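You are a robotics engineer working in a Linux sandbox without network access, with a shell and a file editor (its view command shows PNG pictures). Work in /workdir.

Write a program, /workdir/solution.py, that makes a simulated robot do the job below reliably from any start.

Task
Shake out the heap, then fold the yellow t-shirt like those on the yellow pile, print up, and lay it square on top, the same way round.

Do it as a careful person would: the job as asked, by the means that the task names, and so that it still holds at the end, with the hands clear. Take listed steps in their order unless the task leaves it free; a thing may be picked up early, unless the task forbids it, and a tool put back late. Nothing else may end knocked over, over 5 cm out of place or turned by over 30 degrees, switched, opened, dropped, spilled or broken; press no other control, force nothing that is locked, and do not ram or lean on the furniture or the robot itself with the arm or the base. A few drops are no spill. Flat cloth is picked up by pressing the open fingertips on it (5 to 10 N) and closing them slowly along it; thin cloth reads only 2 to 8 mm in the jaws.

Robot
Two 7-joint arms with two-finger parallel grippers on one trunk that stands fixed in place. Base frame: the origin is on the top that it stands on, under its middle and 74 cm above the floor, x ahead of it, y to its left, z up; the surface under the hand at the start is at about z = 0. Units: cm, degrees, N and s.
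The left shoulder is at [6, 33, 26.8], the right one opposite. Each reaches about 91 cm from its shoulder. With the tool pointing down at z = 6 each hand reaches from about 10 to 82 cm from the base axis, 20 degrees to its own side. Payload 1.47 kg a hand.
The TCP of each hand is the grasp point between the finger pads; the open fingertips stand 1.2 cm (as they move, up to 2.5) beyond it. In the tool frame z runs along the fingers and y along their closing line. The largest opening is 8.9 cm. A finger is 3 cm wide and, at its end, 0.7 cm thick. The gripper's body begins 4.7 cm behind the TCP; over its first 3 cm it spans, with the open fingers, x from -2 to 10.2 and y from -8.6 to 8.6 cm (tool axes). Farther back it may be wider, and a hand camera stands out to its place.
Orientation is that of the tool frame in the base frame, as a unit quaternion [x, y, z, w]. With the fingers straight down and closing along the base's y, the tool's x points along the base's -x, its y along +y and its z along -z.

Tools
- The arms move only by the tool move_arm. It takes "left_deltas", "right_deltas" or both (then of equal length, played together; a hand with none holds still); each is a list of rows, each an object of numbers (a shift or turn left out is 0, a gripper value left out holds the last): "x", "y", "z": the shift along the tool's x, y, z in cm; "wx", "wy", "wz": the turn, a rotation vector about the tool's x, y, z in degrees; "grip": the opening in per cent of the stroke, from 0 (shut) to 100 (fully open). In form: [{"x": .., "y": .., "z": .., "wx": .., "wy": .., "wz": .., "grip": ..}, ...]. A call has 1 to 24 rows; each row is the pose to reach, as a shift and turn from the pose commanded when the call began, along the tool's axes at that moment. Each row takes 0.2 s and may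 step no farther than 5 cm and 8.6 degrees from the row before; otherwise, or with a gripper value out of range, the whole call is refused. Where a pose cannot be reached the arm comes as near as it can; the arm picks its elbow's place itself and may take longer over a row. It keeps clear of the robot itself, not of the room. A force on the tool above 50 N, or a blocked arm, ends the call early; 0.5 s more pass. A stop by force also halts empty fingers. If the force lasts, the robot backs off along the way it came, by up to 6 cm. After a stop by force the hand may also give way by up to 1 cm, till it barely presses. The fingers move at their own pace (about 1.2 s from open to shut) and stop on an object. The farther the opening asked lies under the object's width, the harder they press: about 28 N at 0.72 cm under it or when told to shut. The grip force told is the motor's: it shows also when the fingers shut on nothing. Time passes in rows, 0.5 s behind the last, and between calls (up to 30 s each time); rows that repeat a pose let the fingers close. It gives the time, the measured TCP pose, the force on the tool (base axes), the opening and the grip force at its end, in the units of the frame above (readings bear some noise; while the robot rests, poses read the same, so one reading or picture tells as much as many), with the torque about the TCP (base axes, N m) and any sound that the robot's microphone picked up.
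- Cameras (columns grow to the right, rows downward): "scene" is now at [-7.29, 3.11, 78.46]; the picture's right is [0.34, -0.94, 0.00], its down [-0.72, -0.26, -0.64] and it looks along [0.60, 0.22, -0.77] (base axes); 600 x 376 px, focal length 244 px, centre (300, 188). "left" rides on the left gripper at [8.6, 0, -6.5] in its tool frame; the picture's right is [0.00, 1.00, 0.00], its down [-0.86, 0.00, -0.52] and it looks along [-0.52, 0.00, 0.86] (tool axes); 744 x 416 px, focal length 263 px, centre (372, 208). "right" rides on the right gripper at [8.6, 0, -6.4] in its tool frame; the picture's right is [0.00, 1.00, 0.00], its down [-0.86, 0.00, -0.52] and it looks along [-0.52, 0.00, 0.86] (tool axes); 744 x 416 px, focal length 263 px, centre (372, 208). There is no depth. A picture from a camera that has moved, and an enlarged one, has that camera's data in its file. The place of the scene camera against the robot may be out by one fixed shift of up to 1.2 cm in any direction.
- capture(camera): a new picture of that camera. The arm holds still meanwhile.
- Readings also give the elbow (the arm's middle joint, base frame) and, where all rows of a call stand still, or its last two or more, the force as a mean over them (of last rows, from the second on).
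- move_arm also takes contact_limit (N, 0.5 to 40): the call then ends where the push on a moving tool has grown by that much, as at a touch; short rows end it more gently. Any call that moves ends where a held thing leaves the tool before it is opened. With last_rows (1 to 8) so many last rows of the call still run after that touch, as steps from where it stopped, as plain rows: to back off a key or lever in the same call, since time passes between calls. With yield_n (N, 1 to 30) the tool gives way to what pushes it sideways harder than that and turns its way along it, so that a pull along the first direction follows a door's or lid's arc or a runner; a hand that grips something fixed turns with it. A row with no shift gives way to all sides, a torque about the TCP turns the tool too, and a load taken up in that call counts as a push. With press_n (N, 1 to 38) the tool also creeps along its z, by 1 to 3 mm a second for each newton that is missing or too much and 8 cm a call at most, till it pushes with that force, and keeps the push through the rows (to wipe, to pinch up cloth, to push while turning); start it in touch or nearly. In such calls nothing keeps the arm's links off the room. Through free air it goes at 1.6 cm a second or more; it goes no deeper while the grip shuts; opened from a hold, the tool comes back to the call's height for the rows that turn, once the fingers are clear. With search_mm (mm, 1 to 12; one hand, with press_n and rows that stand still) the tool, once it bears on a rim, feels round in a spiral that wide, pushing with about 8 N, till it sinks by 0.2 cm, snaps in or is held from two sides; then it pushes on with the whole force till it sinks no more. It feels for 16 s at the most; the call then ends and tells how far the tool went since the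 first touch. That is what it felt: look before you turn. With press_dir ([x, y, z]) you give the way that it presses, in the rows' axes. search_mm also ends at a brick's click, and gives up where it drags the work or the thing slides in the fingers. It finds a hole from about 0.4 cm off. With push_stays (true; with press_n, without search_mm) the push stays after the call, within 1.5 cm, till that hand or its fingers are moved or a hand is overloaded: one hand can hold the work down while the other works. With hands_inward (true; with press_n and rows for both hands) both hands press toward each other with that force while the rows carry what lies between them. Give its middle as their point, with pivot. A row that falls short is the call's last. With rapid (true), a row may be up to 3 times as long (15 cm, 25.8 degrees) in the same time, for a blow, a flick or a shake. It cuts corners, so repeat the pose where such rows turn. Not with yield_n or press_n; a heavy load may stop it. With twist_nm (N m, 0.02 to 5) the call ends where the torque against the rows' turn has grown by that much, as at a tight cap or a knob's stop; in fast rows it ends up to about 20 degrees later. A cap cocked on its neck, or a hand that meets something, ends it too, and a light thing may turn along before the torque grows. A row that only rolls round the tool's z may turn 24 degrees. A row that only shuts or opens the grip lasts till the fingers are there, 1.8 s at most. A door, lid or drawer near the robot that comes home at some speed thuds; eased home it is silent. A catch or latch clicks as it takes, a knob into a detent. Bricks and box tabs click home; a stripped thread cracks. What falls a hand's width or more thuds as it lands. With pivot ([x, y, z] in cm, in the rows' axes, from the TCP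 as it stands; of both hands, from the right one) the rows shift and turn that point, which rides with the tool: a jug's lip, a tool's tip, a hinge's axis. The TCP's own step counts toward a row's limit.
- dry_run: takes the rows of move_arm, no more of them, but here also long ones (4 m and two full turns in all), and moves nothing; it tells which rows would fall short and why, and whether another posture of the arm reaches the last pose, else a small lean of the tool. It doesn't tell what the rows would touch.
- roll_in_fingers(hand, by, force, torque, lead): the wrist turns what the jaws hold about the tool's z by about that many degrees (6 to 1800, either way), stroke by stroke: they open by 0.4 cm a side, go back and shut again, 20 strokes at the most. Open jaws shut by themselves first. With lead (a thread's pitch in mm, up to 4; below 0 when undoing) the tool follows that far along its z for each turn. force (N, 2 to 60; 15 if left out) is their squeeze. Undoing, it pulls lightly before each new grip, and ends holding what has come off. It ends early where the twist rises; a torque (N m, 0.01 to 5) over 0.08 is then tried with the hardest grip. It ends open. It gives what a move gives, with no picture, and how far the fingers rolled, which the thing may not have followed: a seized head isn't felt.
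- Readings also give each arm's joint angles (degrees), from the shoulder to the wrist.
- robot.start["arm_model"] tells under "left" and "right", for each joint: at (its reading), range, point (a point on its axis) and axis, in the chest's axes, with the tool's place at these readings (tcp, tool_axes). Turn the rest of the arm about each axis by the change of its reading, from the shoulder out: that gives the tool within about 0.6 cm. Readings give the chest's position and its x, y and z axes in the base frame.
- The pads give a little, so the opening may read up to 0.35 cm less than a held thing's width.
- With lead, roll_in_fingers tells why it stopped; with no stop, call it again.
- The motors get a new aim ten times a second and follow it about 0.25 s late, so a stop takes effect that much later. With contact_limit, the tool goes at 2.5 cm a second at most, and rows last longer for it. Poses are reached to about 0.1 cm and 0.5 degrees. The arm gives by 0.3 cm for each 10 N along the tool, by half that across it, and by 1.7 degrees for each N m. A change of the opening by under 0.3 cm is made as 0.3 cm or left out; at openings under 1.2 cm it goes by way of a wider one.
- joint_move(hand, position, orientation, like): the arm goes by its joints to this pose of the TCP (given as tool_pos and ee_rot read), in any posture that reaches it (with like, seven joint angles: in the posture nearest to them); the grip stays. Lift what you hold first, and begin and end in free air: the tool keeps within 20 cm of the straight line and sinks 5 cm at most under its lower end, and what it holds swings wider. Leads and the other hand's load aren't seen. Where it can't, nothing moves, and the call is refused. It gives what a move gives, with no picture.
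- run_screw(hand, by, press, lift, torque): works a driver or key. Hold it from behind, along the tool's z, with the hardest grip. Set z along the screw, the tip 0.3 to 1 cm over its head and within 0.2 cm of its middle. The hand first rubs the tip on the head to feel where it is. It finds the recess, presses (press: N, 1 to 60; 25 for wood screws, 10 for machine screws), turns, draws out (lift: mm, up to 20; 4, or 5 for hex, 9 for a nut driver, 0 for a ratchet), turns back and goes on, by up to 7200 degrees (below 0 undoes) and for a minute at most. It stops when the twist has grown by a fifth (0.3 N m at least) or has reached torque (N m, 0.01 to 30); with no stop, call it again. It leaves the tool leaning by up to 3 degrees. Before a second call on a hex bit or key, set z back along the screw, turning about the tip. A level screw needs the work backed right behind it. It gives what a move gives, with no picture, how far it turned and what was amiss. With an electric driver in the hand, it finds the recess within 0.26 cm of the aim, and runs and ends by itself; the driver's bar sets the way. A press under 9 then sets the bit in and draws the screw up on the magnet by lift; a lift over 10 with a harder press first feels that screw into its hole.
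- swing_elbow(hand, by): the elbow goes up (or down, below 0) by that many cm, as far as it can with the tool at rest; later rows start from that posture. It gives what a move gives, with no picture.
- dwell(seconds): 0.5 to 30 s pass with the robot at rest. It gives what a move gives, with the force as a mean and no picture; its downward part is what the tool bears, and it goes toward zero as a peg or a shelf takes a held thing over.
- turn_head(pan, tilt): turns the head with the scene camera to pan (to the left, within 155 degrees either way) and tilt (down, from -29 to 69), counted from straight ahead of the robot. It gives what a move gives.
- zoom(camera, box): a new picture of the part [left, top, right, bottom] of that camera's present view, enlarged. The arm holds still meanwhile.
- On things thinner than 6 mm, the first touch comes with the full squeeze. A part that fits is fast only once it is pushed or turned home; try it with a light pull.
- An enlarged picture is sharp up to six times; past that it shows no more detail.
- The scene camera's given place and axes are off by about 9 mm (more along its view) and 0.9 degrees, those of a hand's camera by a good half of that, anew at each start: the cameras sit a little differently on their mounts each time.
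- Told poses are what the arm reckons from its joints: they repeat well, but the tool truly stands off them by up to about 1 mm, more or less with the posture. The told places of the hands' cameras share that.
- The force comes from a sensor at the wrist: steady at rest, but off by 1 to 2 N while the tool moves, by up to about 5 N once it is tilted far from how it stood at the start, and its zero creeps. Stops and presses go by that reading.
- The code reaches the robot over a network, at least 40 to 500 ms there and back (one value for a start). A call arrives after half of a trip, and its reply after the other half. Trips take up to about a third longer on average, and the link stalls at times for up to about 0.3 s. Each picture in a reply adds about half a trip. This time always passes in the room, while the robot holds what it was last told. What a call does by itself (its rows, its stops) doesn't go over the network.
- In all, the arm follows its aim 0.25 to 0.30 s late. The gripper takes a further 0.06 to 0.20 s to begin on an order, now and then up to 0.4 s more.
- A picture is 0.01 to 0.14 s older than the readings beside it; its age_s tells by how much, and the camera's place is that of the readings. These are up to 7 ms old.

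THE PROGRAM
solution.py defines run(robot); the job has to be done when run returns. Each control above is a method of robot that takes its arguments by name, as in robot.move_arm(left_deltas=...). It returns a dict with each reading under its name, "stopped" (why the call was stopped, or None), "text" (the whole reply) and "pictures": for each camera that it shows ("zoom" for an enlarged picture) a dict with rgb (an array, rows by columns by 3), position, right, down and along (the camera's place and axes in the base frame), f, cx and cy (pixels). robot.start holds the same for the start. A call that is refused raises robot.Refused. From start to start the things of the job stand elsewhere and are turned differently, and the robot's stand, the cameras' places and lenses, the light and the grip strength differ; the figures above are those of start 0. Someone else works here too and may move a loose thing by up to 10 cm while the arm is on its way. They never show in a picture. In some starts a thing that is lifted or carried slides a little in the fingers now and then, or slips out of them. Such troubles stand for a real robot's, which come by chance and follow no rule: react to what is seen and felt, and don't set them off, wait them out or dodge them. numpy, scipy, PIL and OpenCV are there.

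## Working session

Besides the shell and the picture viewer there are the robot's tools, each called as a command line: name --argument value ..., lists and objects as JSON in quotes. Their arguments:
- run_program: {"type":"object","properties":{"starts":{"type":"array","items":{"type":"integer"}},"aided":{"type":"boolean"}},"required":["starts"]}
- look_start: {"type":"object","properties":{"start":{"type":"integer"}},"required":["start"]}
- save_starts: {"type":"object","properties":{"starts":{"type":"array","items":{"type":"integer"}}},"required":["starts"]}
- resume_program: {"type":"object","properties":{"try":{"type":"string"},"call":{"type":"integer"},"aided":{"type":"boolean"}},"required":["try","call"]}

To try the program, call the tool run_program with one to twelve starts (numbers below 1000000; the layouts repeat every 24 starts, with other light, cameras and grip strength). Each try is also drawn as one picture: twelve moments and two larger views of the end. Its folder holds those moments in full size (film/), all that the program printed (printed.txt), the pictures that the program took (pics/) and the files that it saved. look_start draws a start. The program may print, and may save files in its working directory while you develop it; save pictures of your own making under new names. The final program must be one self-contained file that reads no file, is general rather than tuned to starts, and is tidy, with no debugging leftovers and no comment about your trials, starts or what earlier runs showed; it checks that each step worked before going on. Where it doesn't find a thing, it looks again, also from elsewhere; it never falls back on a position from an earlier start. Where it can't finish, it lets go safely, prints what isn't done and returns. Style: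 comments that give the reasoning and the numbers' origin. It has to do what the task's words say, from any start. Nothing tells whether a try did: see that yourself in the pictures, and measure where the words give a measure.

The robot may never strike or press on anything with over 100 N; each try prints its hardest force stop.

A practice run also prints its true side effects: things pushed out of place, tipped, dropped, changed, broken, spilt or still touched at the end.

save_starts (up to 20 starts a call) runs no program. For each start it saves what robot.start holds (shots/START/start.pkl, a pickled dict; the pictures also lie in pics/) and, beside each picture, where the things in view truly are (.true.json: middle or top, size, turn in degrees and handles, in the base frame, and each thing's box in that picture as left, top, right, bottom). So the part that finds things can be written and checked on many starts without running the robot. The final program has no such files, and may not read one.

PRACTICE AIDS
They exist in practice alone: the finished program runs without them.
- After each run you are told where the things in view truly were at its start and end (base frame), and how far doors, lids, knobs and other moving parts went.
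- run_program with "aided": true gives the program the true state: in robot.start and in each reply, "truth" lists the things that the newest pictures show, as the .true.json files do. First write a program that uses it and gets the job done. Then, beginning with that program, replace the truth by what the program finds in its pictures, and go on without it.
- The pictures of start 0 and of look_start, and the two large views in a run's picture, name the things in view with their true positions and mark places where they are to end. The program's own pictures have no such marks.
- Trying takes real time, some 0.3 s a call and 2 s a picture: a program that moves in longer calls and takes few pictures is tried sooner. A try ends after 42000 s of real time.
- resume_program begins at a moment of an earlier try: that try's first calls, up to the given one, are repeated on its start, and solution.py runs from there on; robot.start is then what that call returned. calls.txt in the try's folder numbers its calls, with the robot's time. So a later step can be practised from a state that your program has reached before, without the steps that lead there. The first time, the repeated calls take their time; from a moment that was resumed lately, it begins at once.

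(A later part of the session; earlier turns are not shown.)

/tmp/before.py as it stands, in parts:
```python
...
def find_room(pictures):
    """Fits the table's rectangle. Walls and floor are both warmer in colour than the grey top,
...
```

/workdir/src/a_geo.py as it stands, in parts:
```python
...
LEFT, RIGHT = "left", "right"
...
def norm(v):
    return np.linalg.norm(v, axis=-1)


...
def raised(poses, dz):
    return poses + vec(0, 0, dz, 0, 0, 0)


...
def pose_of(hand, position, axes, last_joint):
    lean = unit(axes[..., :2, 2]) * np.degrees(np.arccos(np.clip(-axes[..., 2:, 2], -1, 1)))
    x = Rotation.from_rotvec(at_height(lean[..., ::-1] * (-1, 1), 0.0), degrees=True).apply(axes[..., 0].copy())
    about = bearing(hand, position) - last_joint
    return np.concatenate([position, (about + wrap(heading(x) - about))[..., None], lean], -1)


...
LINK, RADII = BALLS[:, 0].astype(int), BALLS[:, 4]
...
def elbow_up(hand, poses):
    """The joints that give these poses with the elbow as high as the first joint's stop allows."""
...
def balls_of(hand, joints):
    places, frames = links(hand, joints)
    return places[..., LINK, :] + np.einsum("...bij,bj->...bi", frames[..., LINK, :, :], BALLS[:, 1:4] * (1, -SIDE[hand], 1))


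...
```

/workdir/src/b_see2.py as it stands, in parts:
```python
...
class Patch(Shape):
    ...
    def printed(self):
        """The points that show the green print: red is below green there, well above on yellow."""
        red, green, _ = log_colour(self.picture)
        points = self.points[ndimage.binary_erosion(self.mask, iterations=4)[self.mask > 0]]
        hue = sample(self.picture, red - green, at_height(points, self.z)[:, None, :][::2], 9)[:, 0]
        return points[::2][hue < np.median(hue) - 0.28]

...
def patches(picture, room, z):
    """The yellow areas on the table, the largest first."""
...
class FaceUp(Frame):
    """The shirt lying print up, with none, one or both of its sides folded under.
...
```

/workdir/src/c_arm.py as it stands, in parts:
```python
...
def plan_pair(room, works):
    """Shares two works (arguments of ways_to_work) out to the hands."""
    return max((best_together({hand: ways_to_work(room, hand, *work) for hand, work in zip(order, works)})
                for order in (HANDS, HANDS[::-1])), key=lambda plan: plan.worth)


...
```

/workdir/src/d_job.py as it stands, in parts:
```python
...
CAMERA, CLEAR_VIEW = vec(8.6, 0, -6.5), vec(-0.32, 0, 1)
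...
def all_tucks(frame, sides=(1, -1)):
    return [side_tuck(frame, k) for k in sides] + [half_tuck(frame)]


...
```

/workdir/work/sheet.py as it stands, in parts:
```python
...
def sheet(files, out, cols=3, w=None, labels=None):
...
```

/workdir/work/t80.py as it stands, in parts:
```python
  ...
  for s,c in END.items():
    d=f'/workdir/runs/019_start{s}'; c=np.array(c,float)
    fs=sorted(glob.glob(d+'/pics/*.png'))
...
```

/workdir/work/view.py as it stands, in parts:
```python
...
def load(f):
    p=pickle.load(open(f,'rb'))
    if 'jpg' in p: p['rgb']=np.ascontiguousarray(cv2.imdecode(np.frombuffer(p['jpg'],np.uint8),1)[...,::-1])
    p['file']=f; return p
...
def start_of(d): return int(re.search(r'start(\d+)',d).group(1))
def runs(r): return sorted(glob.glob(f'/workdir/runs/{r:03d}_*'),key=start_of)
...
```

View /workdir/work/a.png

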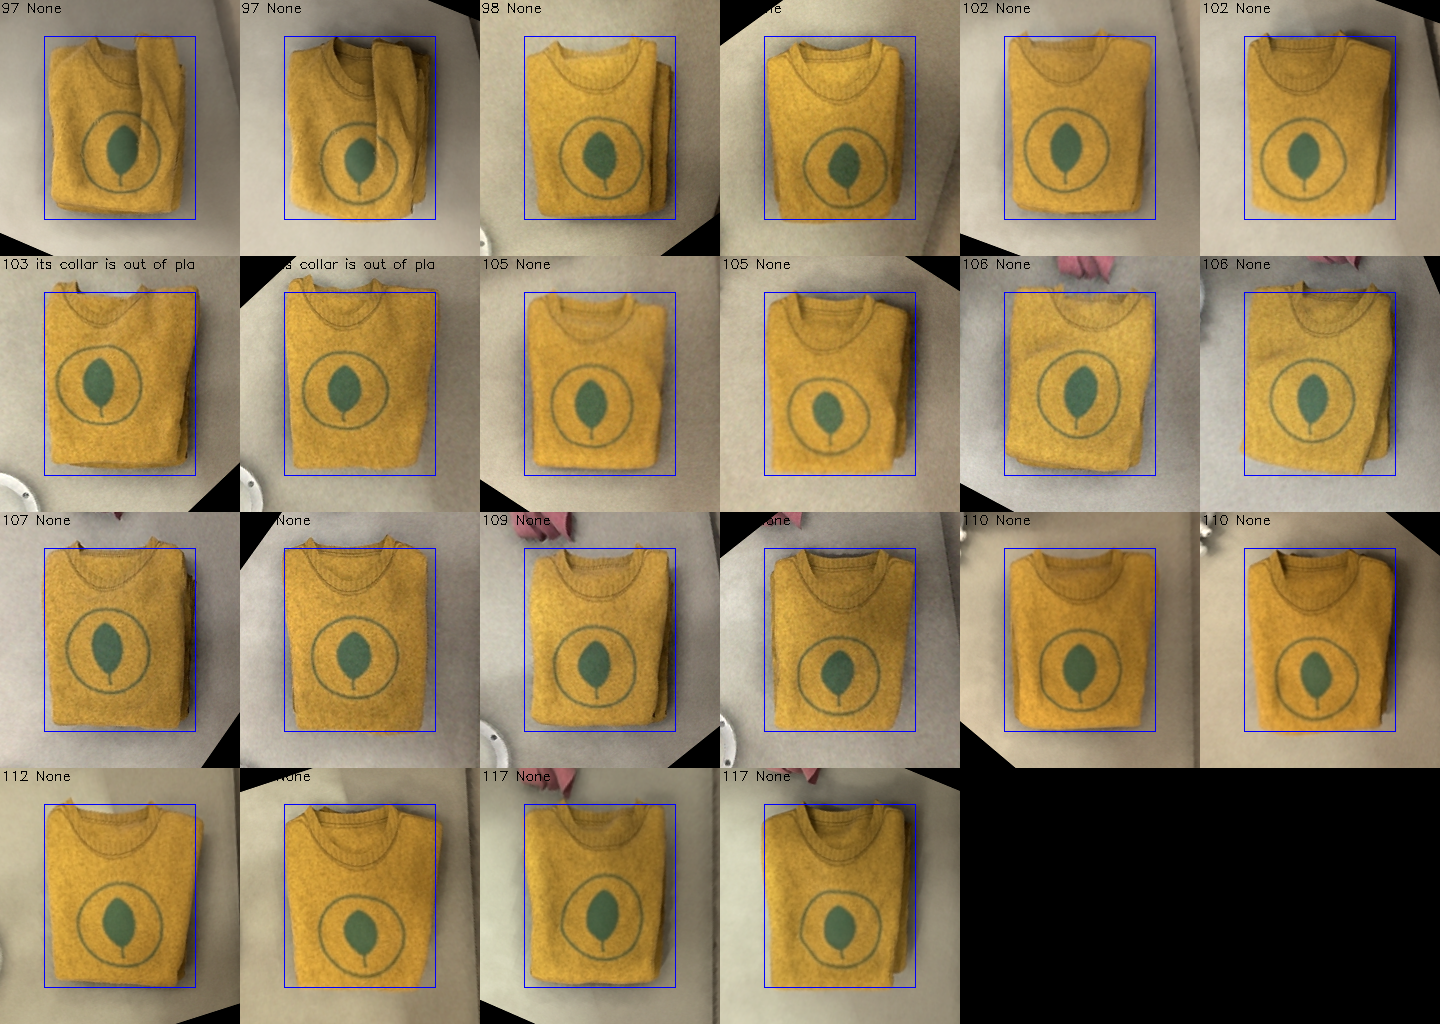

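```bash
cd /workdir
awk '$2>=205 && $2<=320' runs/019_start119/calls.txt | tr '\n' '|'; echo; echo; awk '$2>=765 && $2<=822' runs/019_start119/calls.txt | tr '\n' '|'; echo; echo; awk '$2>=330 && $2<=408' runs/019_start102/calls.txt | tr '\n' '|'; echo
cat > work/t81.py <<'E'
import sys; sys.argv=sys.argv[:1]; __name__='x'
exec(open('/workdir/work/t80.py').read())
def hand_pose(h,f):
    p=json.load(open(f[:-4]+'.json')); r,dn,a=(np.array(p[k]) for k in('right','down','along'))
    R=np.c_[r,dn,a]@np.array([[0,1,0],[-.857,0,-.515],[-.515,0,.857]]); R=Rotation.from_matrix(R).as_matrix()
    return pose_of(h,np.array(p['position'])-R@CAMERA,R,0)
np.set_printoptions(precision=1,suppress=True,linewidth=200)
def across(d):
    fs=sorted(glob.glob(d+'/pics/*.png'))
    for a,b in zip(fs,fs[1:]):
        if 'left' in a and 'right' in b and int(os.path.basename(b)[:3])-int(os.path.basename(a)[:3])==1:
            L,R=hand_pose(LEFT,a),hand_pose(RIGHT,b)
            if norm(L[:2]-R[:2])<16 and L[2]<14: yield os.path.basename(a)[:3],L,R
def gap(L,R):
    a,b=balls_of(LEFT,elbow_up(LEFT,L)),balls_of(RIGHT,elbow_up(RIGHT,R)); D=cdist(a,b)-RADII[:,None]-RADII
    return round(D.min(),1),tuple(int(k) for k in np.unravel_index(D.argmin(),D.shape))
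E
cat > work/t82.py <<'E'
exec(open('/workdir/work/t81.py').read())
for r in (17,18,19):
  for d in runs(r):
    for n,L,R in across(d):
        print(r,start_of(d),n,L,R,'span',round(norm(L[:2]-R[:2]),1),gap(L,R),gap(raised(L,-9.4),raised(R,-9.4)),'j',elbow_up(LEFT,raised(L,-9.4)).round().astype(int),elbow_up(RIGHT,raised(R,-9.4)).round().astype(int))
E
python3 work/t82.py
```

```text
119 207.2 s joint_move|120 209.2 s joint_move|121 209.2 s capture|122 212.8 s move_arm|123 212.9 s capture|124 220.4 s move_arm|125 220.5 s capture|126 220.6 s capture|127 222.2 s move_arm|128 223.4 s move_arm|129 231.6 s move_arm|130 232.7 s move_arm|131 233.7 s move_arm|132 234.7 s move_arm|133 237.5 s move_arm|134 240.0 s joint_move|135 242.2 s joint_move|136 242.3 s capture|137 242.4 s zoom|138 245.0 s move_arm|139 245.1 s capture|140 246.7 s move_arm|141 247.9 s move_arm|142 250.9 s move_arm|143 253.6 s move_arm|144 256.9 s move_arm|145 258.2 s move_arm|146 262.8 s move_arm|147 263.0 s capture|148 263.1 s zoom|149 265.3 s move_arm|150 267.2 s move_arm|151 268.8 s move_arm|152 268.9 s capture|153 270.4 s move_arm|154 271.6 s move_arm|155 274.8 s move_arm|156 276.6 s move_arm|157 279.2 s move_arm|158 280.7 s move_arm|159 284.6 s move_arm|160 284.6 s capture|161 284.7 s zoom|162 286.7 s move_arm|163 286.7 s capture|164 288.2 s move_arm|165 289.4 s move_arm|166 297.0 s move_arm|167 299.1 s move_arm|168 299.9 s move_arm|169 300.8 s move_arm|170 303.1 s move_arm|171 304.5 s move_arm|172 308.2 s move_arm|173 309.2 s move_arm|174 310.2 s move_arm|175 312.2 s move_arm|176 313.8 s move_arm|177 313.8 s capture|178 313.9 s zoom|179 315.8 s move_arm|180 315.8 s capture|181 317.4 s move_arm|182 318.7 s move_arm|

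425 766.3 s joint_move|426 769.7 s joint_move|427 769.8 s capture|428 775.4 s joint_move|429 777.3 s joint_move|430 779.9 s joint_move|431 781.0 s move_arm|432 782.9 s move_arm|433 786.1 s joint_move|434 787.8 s joint_move|435 789.5 s joint_move|436 789.6 s capture|437 789.7 s zoom|438 792.9 s joint_move|439 795.5 s joint_move|440 795.6 s capture|441 799.1 s move_arm|442 799.2 s capture|443 801.4 s joint_move|444 803.9 s joint_move|445 804.0 s capture|446 804.1 s zoom|447 807.2 s joint_move|448 809.8 s joint_move|449 809.9 s capture|450 813.5 s move_arm|451 813.5 s capture|452 815.9 s joint_move|453 818.4 s joint_move|454 818.5 s capture|455 818.6 s zoom|

176 331.2 s joint_move|177 331.3 s capture|178 334.2 s joint_move|179 336.7 s joint_move|180 336.8 s capture|181 345.3 s move_arm|182 345.4 s capture|183 345.6 s capture|184 347.3 s move_arm|185 348.3 s move_arm|186 349.5 s move_arm|187 351.5 s move_arm|188 354.8 s joint_move|189 356.2 s joint_move|190 357.4 s joint_move|191 358.6 s joint_move|192 358.7 s capture|193 358.9 s zoom|194 363.0 s joint_move|195 365.9 s joint_move|196 366.1 s capture|197 369.9 s joint_move|198 372.4 s joint_move|199 372.5 s capture|200 381.0 s move_arm|201 381.1 s capture|202 381.3 s capture|203 382.9 s move_arm|204 385.7 s move_arm|205 393.8 s move_arm|206 394.9 s move_arm|207 395.9 s move_arm|208 397.1 s move_arm|209 399.2 s move_arm|210 401.6 s joint_move|211 403.0 s joint_move|212 404.3 s joint_move|213 406.0 s joint_move|214 406.1 s capture|215 406.4 s zoom|
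17 50 164 [ 39.5  11.   12.   70.2  -5.1 -14.2] [  35.6    0.5   12.2 -109.6    4.9   14.2] span 11.1 (np.float64(2.0), (22, 22)) (np.float64(2.0), (22, 22)) j [-30  11   0 144 -34  27 -69] [ 51  14   0 144  32  10 130]
17 54 163 [  29.9    5.5   11.8 -197.     9.4   -2.8] [ 41.1   2.2  12.3 -16.7 -14.5   4.5] span 11.7 (np.float64(1.4), (22, 22)) (np.float64(1.4), (22, 22)) j [-48   4   0 157  25  12 126] [ 41  28   0 114  17  48  44]
17 55 144 [ 36.   13.4  12.   76.9  -3.4 -14.7] [  33.5    2.8   12.1 -103.     3.5   14.8] span 10.9 (np.float64(1.9), (22, 22)) (np.float64(1.9), (22, 22)) j [-31   4   0 153 -40  23 -71] [ 55  14   0 143  33  10 125]
17 57 163 [  31.     6.4   12.  -196.1    9.9   -3. ] [ 42.6   3.   12.2 -16.1 -14.4   4. ] span 12.1 (np.float64(1.9), (22, 22)) (np.float64(1.9), (22, 22)) j [-45   4   0 157  26  11 126] [ 40  31   0 109  16  50  45]
17 58 196 [ 34.9   2.4  12.1 112.1   5.4 -14. ] [ 38.5  -6.3  12.2 -67.9  -5.5  13.9] span 9.4 (np.float64(0.3), (22, 22)) (np.float64(0.3), (22, 22)) j [ -50   11    0  149  -37    8 -126] [ 36  13   0 141  34  27  74]
17 59 146 [ 40.1   8.2  12.1  94.4   1.4 -15.3] [ 40.8  -1.9  12.1 -85.5  -1.2  20.2] span 10.1 (np.float64(2.4), (22, 22)) (np.float64(2.4), (22, 22)) j [-36  11   0 145 -41  18 -92] [ 40  17   0 136  49  22  81]
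17 61 148 [  31.3    7.9   12.  -183.4   19.8   -1.4] [ 40.4   7.2  12.1  -3.4 -15.1   0.8] span 9.2 (np.float64(1.3), (22, 22)) (np.float64(1.3), (22, 22)) j [-42   3   0 157  69  13  74] [ 45  34   0 103  14  54  39]
17 61 311 [26.5 -1.9 12.  37.3 -8.  -6.2] [ 25.5 -15.9  12.  135.6   7.4  -7.2] span 14.0 (np.float64(3.0), (16, 17)) (np.float64(3.0), (16, 17)) j [-57  11   0 143 -23  27 -74] [ 44 -11   0 170 -27  23 -66]
17 64 232 [  32.     6.7   11.9 -180.8   25.2   -0.5] [ 40.2   6.9  12.3  -0.8 -19.8   0.1] span 8.1 (np.float64(2.7), (22, 22)) (np.float64(2.7), (22, 22)) j [-46   5   0 153  81  18  58] [ 44  36   0 100  16  60  35]
17 66 163 [ 36.6   7.5  12.   91.9   0.4 -20.3] [ 36.9  -1.7  12.  -88.3  -0.7  20. ] span 9.2 (np.float64(2.6), (22, 22)) (np.float64(2.6), (22, 22)) j [-40   9   0 149 -60  18 -75] [ 45  14   0 142  54  18  82]
17 69 163 [  30.5    5.5   12.  -200.1    9.6   -3.9] [ 41.3   1.5  12.1 -19.9 -14.2   4.9] span 11.4 (np.float64(1.2), (22, 22)) (np.float64(1.2), (22, 22)) j [-46   4   0 157  23  11 131] [ 40  28   0 115  18  47  47]
17 71 211 [ 36.4   7.4  12.  105.8   5.8 -19.4] [ 38.6  -1.1  12.3 -74.2  -4.3  14.9] span 8.8 (np.float64(1.1), (22, 22)) (np.float64(1.1), (22, 22)) j [-44   8   0 150 -69  10 -83] [ 42  16   0 136  34  25  85]
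18 72 158 [ 37.    9.2  12.   90.4   0.1 -15.2] [ 36.9  -2.7  12.  -89.3  -0.1  15.1] span 11.9 (np.float64(2.9), (22, 22)) (np.float64(2.9), (22, 22)) j [-37   8   0 150 -43  18 -87] [ 44  13   0 143  39  17  97]
18 72 500 [ 38.6  11.4  12.1  87.7  -0.4 -15.2] [ 37.4  -0.3  12.  -92.5   0.4  15. ] span 11.8 (np.float64(2.7), (22, 22)) (np.float64(2.7), (22, 22)) j [-32   8   0 149 -41  20 -81] [ 46  15   0 140  36  17 104]
18 75 150 [ 37.8   9.   11.9  15.4 -14.5  -4. ] [ 26.6   5.9  12.1 195.5  14.7   4.3] span 11.7 (np.float64(2.7), (22, 22)) (np.float64(2.7), (22, 22)) j [-33  15   0 134 -17  42 -34] [ 62  14   0 142 -39  18 -97]
18 76 076 [43.3 17.4 12.  15.3  0.  -0.3] [ 34.    5.5  12.3  -5.2 -10.3   1.1] span 15.1 (np.float64(2.8), (22, 14)) (np.float64(2.8), (22, 14)) j [-23  11   0 143  -1  26 -37] [ 51  23   0 122  13  42  46]
18 76 211 [ 34.1   2.   11.9  16.6 -14.7  -4.4] [ 22.8  -1.4  12.2 196.7  14.4   4.5] span 11.8 (np.float64(2.8), (22, 22)) (np.float64(2.8), (22, 22)) j [-43  17   0 132 -21  40 -43] [ 60   2   0 157 -48  14 -91]
18 77 144 [ 39.1  14.2  11.9  73.   -4.4 -14.6] [  35.7    3.    12.2 -106.7    4.5   14.5] span 11.7 (np.float64(2.7), (22, 22)) (np.float64(2.7), (22, 22)) j [-26   8   0 147 -36  26 -66] [ 52  16   0 140  30  11 131]
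18 80 143 [ 33.8  14.   11.8 101.2   2.7 -14.7] [ 36.    2.2  12.  -78.7  -3.4  14.9] span 11.9 (np.float64(2.9), (22, 22)) (np.float64(2.9), (22, 22)) j [-37   0   0 160 -51  13 -88] [ 48  17   0 136  35  22  94]
18 80 295 [ 35.1  21.   12.  -80.5   1.1  -4.9] [ 37.2   9.3  12.4 -80.2  -3.2  20.2] span 11.9 (np.float64(1.5), (20, 15)) (np.float64(1.5), (20, 15)) j [-22  -3   0 163 -13  18  71] [ 52  24   0 125  43  22  93]
18 80 481 [ 34.4  12.9  11.8  96.7   1.8 -14.7] [ 35.7   1.4  12.5 -83.3  -1.6  15.4] span 11.5 (np.float64(2.5), (22, 22)) (np.float64(2.5), (22, 22)) j [-37   2   0 158 -49  14 -87] [ 49  15   0 139  36  19  98]
18 84 227 [ 35.7  21.1  12.  -80.1   1.7 -10.3] [ 38.    9.4  12.4 -80.4  -2.2  15.5] span 11.9 (np.float64(1.4), (20, 15)) (np.float64(1.4), (20, 15)) j [-22  -2   0 162 -32  17  88] [ 51  25   0 123  29  24 106]
18 84 429 [ 38.6  15.6  12.2  58.5  -8.2 -13.3] [32.   5.3 11.5 58.5  4.8  7.6] span 12.3 (np.float64(1.6), (15, 20)) (np.float64(1.6), (15, 20)) j [-23   8   0 146 -30  32 -55] [ 56  17   0 138   1  15  -4]
18 87 252 [ 33.4   6.4  12.  115.1   4.1  -9.3] [ 38.2  -3.5  12.1 -64.8  -6.2  13.7] span 11.0 (np.float64(0.7), (22, 22)) (np.float64(0.7), (22, 22)) j [ -46    6    0  154  -20   11 -142] [ 39  15   0 138  33  28  75]
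18 89 139 [ 43.6  -3.7  11.8  12.3 -14.7  -3.1] [ 31.6  -6.1  12.  192.9  14.5   3.3] span 12.2 (np.float64(3.1), (22, 22)) (np.float64(3.1), (22, 22)) j [-40  33   0 105 -15  52 -42] [  43    5    0  156  -48   10 -104]
18 89 380 [ 46.3  -4.7  12.   12.7 -14.9  -3.1] [ 34.6  -7.4  12.1 192.4  14.8   3. ] span 12.0 (np.float64(3.0), (22, 22)) (np.float64(3.0), (22, 22)) j [-39  38   0  98 -14  55 -42] [  38    6    0  154  -46    9 -109]
18 91 165 [ 40.1   2.5  11.8  60.8  -7.6 -13.2] [  34.1   -7.7   12.4 -119.1    5.     9. ] span 11.9 (np.float64(1.7), (22, 22)) (np.float64(1.7), (22, 22)) j [-38  19   0 132 -31  31 -72] [ 43   4   0 156  17  11 146]
18 92 142 [ 33.1  16.2  11.9 100.7   1.8  -9.9] [ 35.5   4.1  12.2 -78.9  -2.8  14.7] span 12.3 (np.float64(2.0), (22, 22)) (np.float64(2.0), (22, 22)) j [ -33   -3    0  164  -32   14 -104] [ 50  18   0 134  33  21  99]
18 92 378 [ 30.4  14.1  11.9 101.2   2.  -10.1] [ 32.7   2.5  12.1 -78.8  -3.1  14.6] span 11.8 (np.float64(1.6), (22, 22)) (np.float64(1.6), (22, 22)) j [ -40   -5    0  166  -32   12 -110] [ 52  14   0 140  37  19  97]
18 94 193 [ 37.7  11.3  12.   90.7   0.5 -15.2] [ 37.4   0.3  12.  -89.   -0.3  15.1] span 11.0 (np.float64(2.0), (22, 22)) (np.float64(2.0), (22, 22)) j [-34   7   0 151 -43  18 -84] [ 46  16   0 138  36  18 102]
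19 97 333 [ 33.3   8.3  12.  -44.9   7.1  -6.9] [ 41.7   0.2  12.1 -44.3 -13.8  14. ] span 11.6 (np.float64(1.6), (20, 15)) (np.float64(1.6), (20, 15)) j [-42   4   0 158  -2   8   5] [ 37  25   0 121  30  41  57]
19 98 221 [ 37.4  10.8  12.   91.    0.3 -15.4] [ 37.4   0.2  12.  -88.6  -0.7  15.2] span 10.6 (np.float64(1.6), (22, 22)) (np.float64(1.6), (22, 22)) j [-35   7   0 151 -44  18 -84] [ 46  16   0 138  37  19 101]
19 102 211 [ 36.2   6.2  11.9 -42.7   3.9  -7.8] [ 43.   -2.7  12.  -45.   -8.5  11.9] span 11.2 (np.float64(-0.0), (20, 14)) (np.float64(-0.0), (20, 14)) j [-42   9   0 149 -14  14  14] [ 35  22   0 126  26  35  58]
19 102 231 [ 36.    6.2  11.8 -43.1   4.2  -7.5] [ 42.7  -2.8  11.9 -45.   -8.6  12. ] span 11.2 (np.float64(-0.0), (20, 14)) (np.float64(-0.0), (20, 14)) j [-42   9   0 150 -12  13  12] [ 35  22   0 126  26  35  58]
19 102 339 [  31.5    5.8   11.9 -212.6    8.3   -5.1] [ 41.6  -0.6  12.3 -32.7 -12.5   8.2] span 12.0 (np.float64(1.7), (22, 22)) (np.float64(1.7), (22, 22)) j [-46   5   0 157  14   9 153] [ 38  24   0 121  21  42  54]
19 103 465 [ 32.3   6.9  11.9  90.3   0.3 -15. ] [ 32.   -4.6  12.  -89.4  -0.4  15.1] span 11.5 (np.float64(2.4), (22, 22)) (np.float64(2.4), (22, 22)) j [-46   5   0 155 -47  14 -91] [ 49   6   0 152  45  14  95]
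19 105 161 [ 32.7  10.8  11.9 102.8   3.3 -14.8] [ 35.3  -0.2  12.  -77.4  -3.3  15. ] span 11.4 (np.float64(2.4), (22, 22)) (np.float64(2.4), (22, 22)) j [-44   2   0 159 -53  11 -95] [ 47  14   0 140  38  21  89]
19 106 238 [ 32.    7.4  11.9 100.4   2.9 -14.9] [ 34.   -4.   12.2 -79.4  -2.5  14.8] span 11.6 (np.float64(2.5), (22, 22)) (np.float64(2.5), (22, 22)) j [ -49    4    0  157  -51   10 -100] [ 45   9   0 147  40  19  87]
19 107 191 [ 34.    9.8  12.   90.4  -0.3 -15.4] [ 34.2  -2.   11.9 -89.3  -0.   15. ] span 11.8 (np.float64(2.8), (22, 22)) (np.float64(2.8), (22, 22)) j [-40   4   0 155 -47  16 -86] [ 48  11   0 146  41  15  99]
19 109 127 [ 24.9   3.6  12.  -31.4  13.2  -8.4] [ 34.   -1.9  12.1 -31.6 -13.7   8.9] span 10.6 (np.float64(0.7), (20, 22)) (np.float64(0.7), (20, 22)) j [-50   2   0 160  57   6 -75] [ 43  15   0 135  27  37  52]
19 110 177 [ 34.7   9.9  11.9 103.6   2.2  -9.9] [ 37.2  -1.   12.4 -76.2  -3.2  14.8] span 11.3 (np.float64(1.0), (22, 22)) (np.float64(1.0), (22, 22)) j [ -40    4    0  155  -27   14 -117] [ 44  14   0 139  35  23  88]
19 112 202 [ 38.4  -6.9  12.   -1.4 -20.2   0.5] [ 26.9  -6.8  12.2 178.5  10.1  -0.3] span 11.5 (np.float64(2.5), (22, 22)) (np.float64(2.5), (22, 22)) j [-46  35   0 102 -16  59 -34] [ 51  -1   0 160 -29  17 -99]
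19 117 268 [  32.1    7.2   12.  -209.6    8.9   -4.9] [ 42.5   1.2  12.1 -29.6 -13.1   7.2] span 12.0 (np.float64(1.7), (22, 22)) (np.float64(1.7), (22, 22)) j [-43   3   0 158  16   9 151] [ 39  27   0 116  20  45  53]
19 117 458 [ 31.9   6.8  11.9 104.5   3.8 -14.7] [ 34.6  -4.3  12.2 -75.2  -3.9  14.7] span 11.4 (np.float64(2.4), (22, 22)) (np.float64(2.4), (22, 22)) j [ -50    5    0  156  -51    8 -105] [ 43  10   0 146  39  22  83]
19 119 149 [ 32.    4.9  11.9 -49.    3.3  -8.2] [ 37.4  -4.3  12.  -51.3 -10.1  16.5] span 10.7 (np.float64(0.2), (20, 14)) (np.float64(0.2), (20, 14)) j [-48   6   0 154 -15  12  15] [ 37  15   0 138  39  32  54]
19 119 332 [ 30.7  -0.9  11.8  -1.6 -10.3   0.9] [16.5 -0.1 12.1 69.8 -0.3 -0.6] span 14.2 (np.float64(3.3), (22, 15)) (np.float64(3.3), (22, 15)) j [-51  17   0 133 -12  38 -40] [ 72   3   0 154   0  24   2]
```

```bash
cd /workdir; cat > work/t83.py <<'E'
exec(open('/workdir/work/t81.py').read())
def pic_times(d):
    """time of each picture file, by order"""
    T=[float(l.split()[1]) for l in open(d+'/calls.txt') if l.split()[-1] in('capture','zoom')]
    fs=sorted(glob.glob(d+'/pics/*.png')); fs=[f for f in fs if not os.path.basename(f).startswith('000')]
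    assert len(fs)==len(T),(len(fs),len(T)); return list(zip(T,fs))
def room_for(d):
    fs=sorted(glob.glob(d+'/pics/*.png')); first=[f for f in fs if os.path.basename(f).startswith('000')]; rest=[f for f in fs if f not in first][:5]
    return find_room([ld(f) for f in first+rest])
def folds(d):
    ev=re.findall(r'^(\d+) s: (.*)$',open(d+'/printed.txt').read(),re.M); pt=pic_times(d)
    for (t0,a),(t,b) in zip(ev,ev[1:]):
        if b=='side' and a!='side': yield int(t),a,[f for tt,f in pt if tt<int(t)+0.6 and 'zoom' in f][-1]
E
cat > work/t84.py <<'E'
exec(open('/workdir/work/t83.py').read())
for r in map(int,os.environ['R'].split()):
  for d in runs(r):
    room=room_for(d)
    for t,a,f in folds(d):
        sh=FaceUp(patches(ld(f),room,0.5)[0]); pl=[plan_pair(room,w) for w in all_tucks(sh)]
        print(r,start_of(d),t,a,os.path.basename(f),sh.origin,int(sh.angle),'worth',np.array([p.worth for p in pl]),'room',np.array([p.room for p in pl]),flush=True)
E
export OMP_NUM_THREADS=1; R="19" python3 work/t84.py > /tmp/a.txt 2>&1 & R="18 17" python3 work/t84.py > /tmp/b.txt 2>&1; wait; cat /tmp/a.txt /tmp/b.txt
python3 - <<'E'
exec(open('/workdir/work/t83.py').read())
ims=[];lab=[]
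for s,lo,hi in ((97,495,640),(119,283,316)):
    for t,f in pic_times(f'/workdir/runs/019_start{s}'):
        if lo<t<hi and ('zoom' in f or (s==97 and t>575) or s==119 and 'scene' in f): ims.append(bgr(ld(f))); lab.append(f'{s} {t} '+os.path.basename(f)[:-4])
ims=[cv2.resize(i,(480,290)) for i in ims]
for i,l in zip(ims,lab): cv2.putText(i,l,(3,16),0,0.55,(255,255,255),2)
sheet(ims,'work/a.png',3,None,['']*len(ims)); print(lab)
E
```

```text
19 97 502 hem 282_zoom.png [44.2 22.1] -126 worth [ 2.5  2.9 -1.8] room [2.8 2.9 1.1]
19 98 356 hem 172_zoom.png [21.8  0.4] -12 worth [3. 3. 0.] room [3.7 3.6 1.8]
19 102 287 sleeves 160_zoom.png [50.3 20.9] -122 worth [ 3.   3.  -1.7] room [4.3 5.6 1.1]
19 102 523 hem 307_zoom.png [48.6 19.8] -120 worth [ 3.   3.  -0.9] room [3.  4.6 1.9]
19 103 764 hem 434_zoom.png [13.   1.7] 0 worth [ 3.   2.8 -0.2] room [3.6 3.8 1.7]
19 105 192 hem 100_zoom.png [18.4  5.9] -19 worth [-16.9 -12.3 -22.8] room [-2.4 -1.5 -3.4]
19 106 345 hem 181_zoom.png [52.7 23.1] -124 worth [ 3.   3.  -1.8] room [5.9 6.6 1.1]
19 107 251 hem 157_zoom.png [14.5  5.2] 0 worth [ 2.8  2.6 -0.1] room [3.7 5.1 1.7]
19 109 146 hem 072_zoom.png [13.7 -2. ] 3 worth [ -0.6  -0.7 -27.2] room [ 1.5  1.3 -4.4]
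19 110 240 hem 118_zoom.png [ 23.4 -24.8] 76 worth [ 1.  -0.8 -0. ] room [3.1 1.5 1.8]
19 112 281 hem 168_zoom.png [30.7 14.6] -88 worth [ 0.3  2.2 -1.4] room [2.7 3.1 0.9]
19 117 360 hem 234_zoom.png [48.9 23.4] -118 worth [ 3.   3.  -0.9] room [5.  6.5 1.9]
19 117 676 hem 419_zoom.png [13.9 -1.9] 14 worth [ 3.   3.  -0.2] room [3.3 3.3 1.7]
19 119 159 sleeves 094_zoom.png [50.1 12.4] -109 worth [-10.    1.2  -9.8] room [-0.7  2.  -0.2]
19 119 459 sleeves 290_zoom.png [19.2  0.6] -6 worth [-10.9 -12.  -12.7] room [-1.  -1.5 -1. ]
19 119 722 sleeves 434_zoom.png [18.4  5.5] -14 worth [-2.1 -3.1 -6.5] room [ 0.8  0.3 -0.2]
18 72 192 hem 110_zoom.png [17.9  2.9] -2 worth [ 2.9  3.  -0. ] room [3.1 3.2 1.8]
18 72 818 hem 466_zoom.png [17.2  6. ] -3 worth [ 3.   2.5 -0. ] room [3.  3.1 1.8]
18 75 175 hem 107_zoom.png [26.3 28.4] -75 worth [-0.9  0.8  0. ] room [1.1 1.3 1.9]
18 76 266 hem 166_zoom.png [22.7 20.4] -74 worth [ 0.3  2.1 -0.1] room [1.1 2.6 1.7]
18 77 176 hem 090_zoom.png [ 52.8 -21.6] 107 worth [3.  3.  0.1] room [7.9 6.5 1.9]
18 80 157 hem 106_zoom.png [16.   2.7] 14 worth [ 2.9  2.9 -0. ] room [6.1 4.1 1.8]
18 80 400 hem 256_zoom.png [55.3 18. ] -166 worth [ 2.3  1.3 -1.8] room [3.5 2.5 1. ]
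18 80 721 hem 443_zoom.png [15.5  3.8] 9 worth [ 2.9  2.9 -0.1] room [4.8 3.2 1.7]
18 84 305 hem 171_zoom.png [51.4 39.5] -123 worth [ 3.   2.7 -1.9] room [7.8 7.4 1.1]
18 84 647 hem 386_zoom.png [19.7 21.7] -30 worth [ 0.8  1.  -1.8] room [1.3 3.5 1.1]
18 87 373 hem 218_zoom.png [17.7 -8.1] 27 worth [ 2.5  2.8 -1.8] room [4.6 2.8 1.1]
18 89 164 hem 106_zoom.png [ 43.8 -26.9] 104 worth [ 3.   3.  -0.3] room [7.2 5.5 3. ]
18 89 578 hem 350_zoom.png [ 45.8 -27.5] 105 worth [ 3.   3.  -0.9] room [6.  5.7 1.9]
18 91 219 sleeves 111_zoom.png [16.4 15. ] -13 worth [1.7 1.5 0. ] room [3.6 3.  1.8]
18 92 175 hem 088_zoom.png [ 43.  -25.8] 96 worth [ 3.  3. -0.] room [7.  5.8 1.8]
18 92 615 hem 328_zoom.png [14.   2.6] 11 worth [2.9 2.4 0. ] room [3.5 4.6 1.8]
18 94 269 hem 159_zoom.png [17.5  7.3] 0 worth [ 2.5  2.1 -0. ] room [4.  4.5 1.8]
['97 502.7 297_zoom', '97 521.0 309_zoom', '97 539.3 321_zoom', '97 584.4 346_right', '97 586.4 348_right', '97 630.7 372_right', '97 633.7 374_right', '119 284.6 187_scene', '119 284.7 188_zoom', '119 313.8 205_scene', '119 313.9 206_zoom']
```

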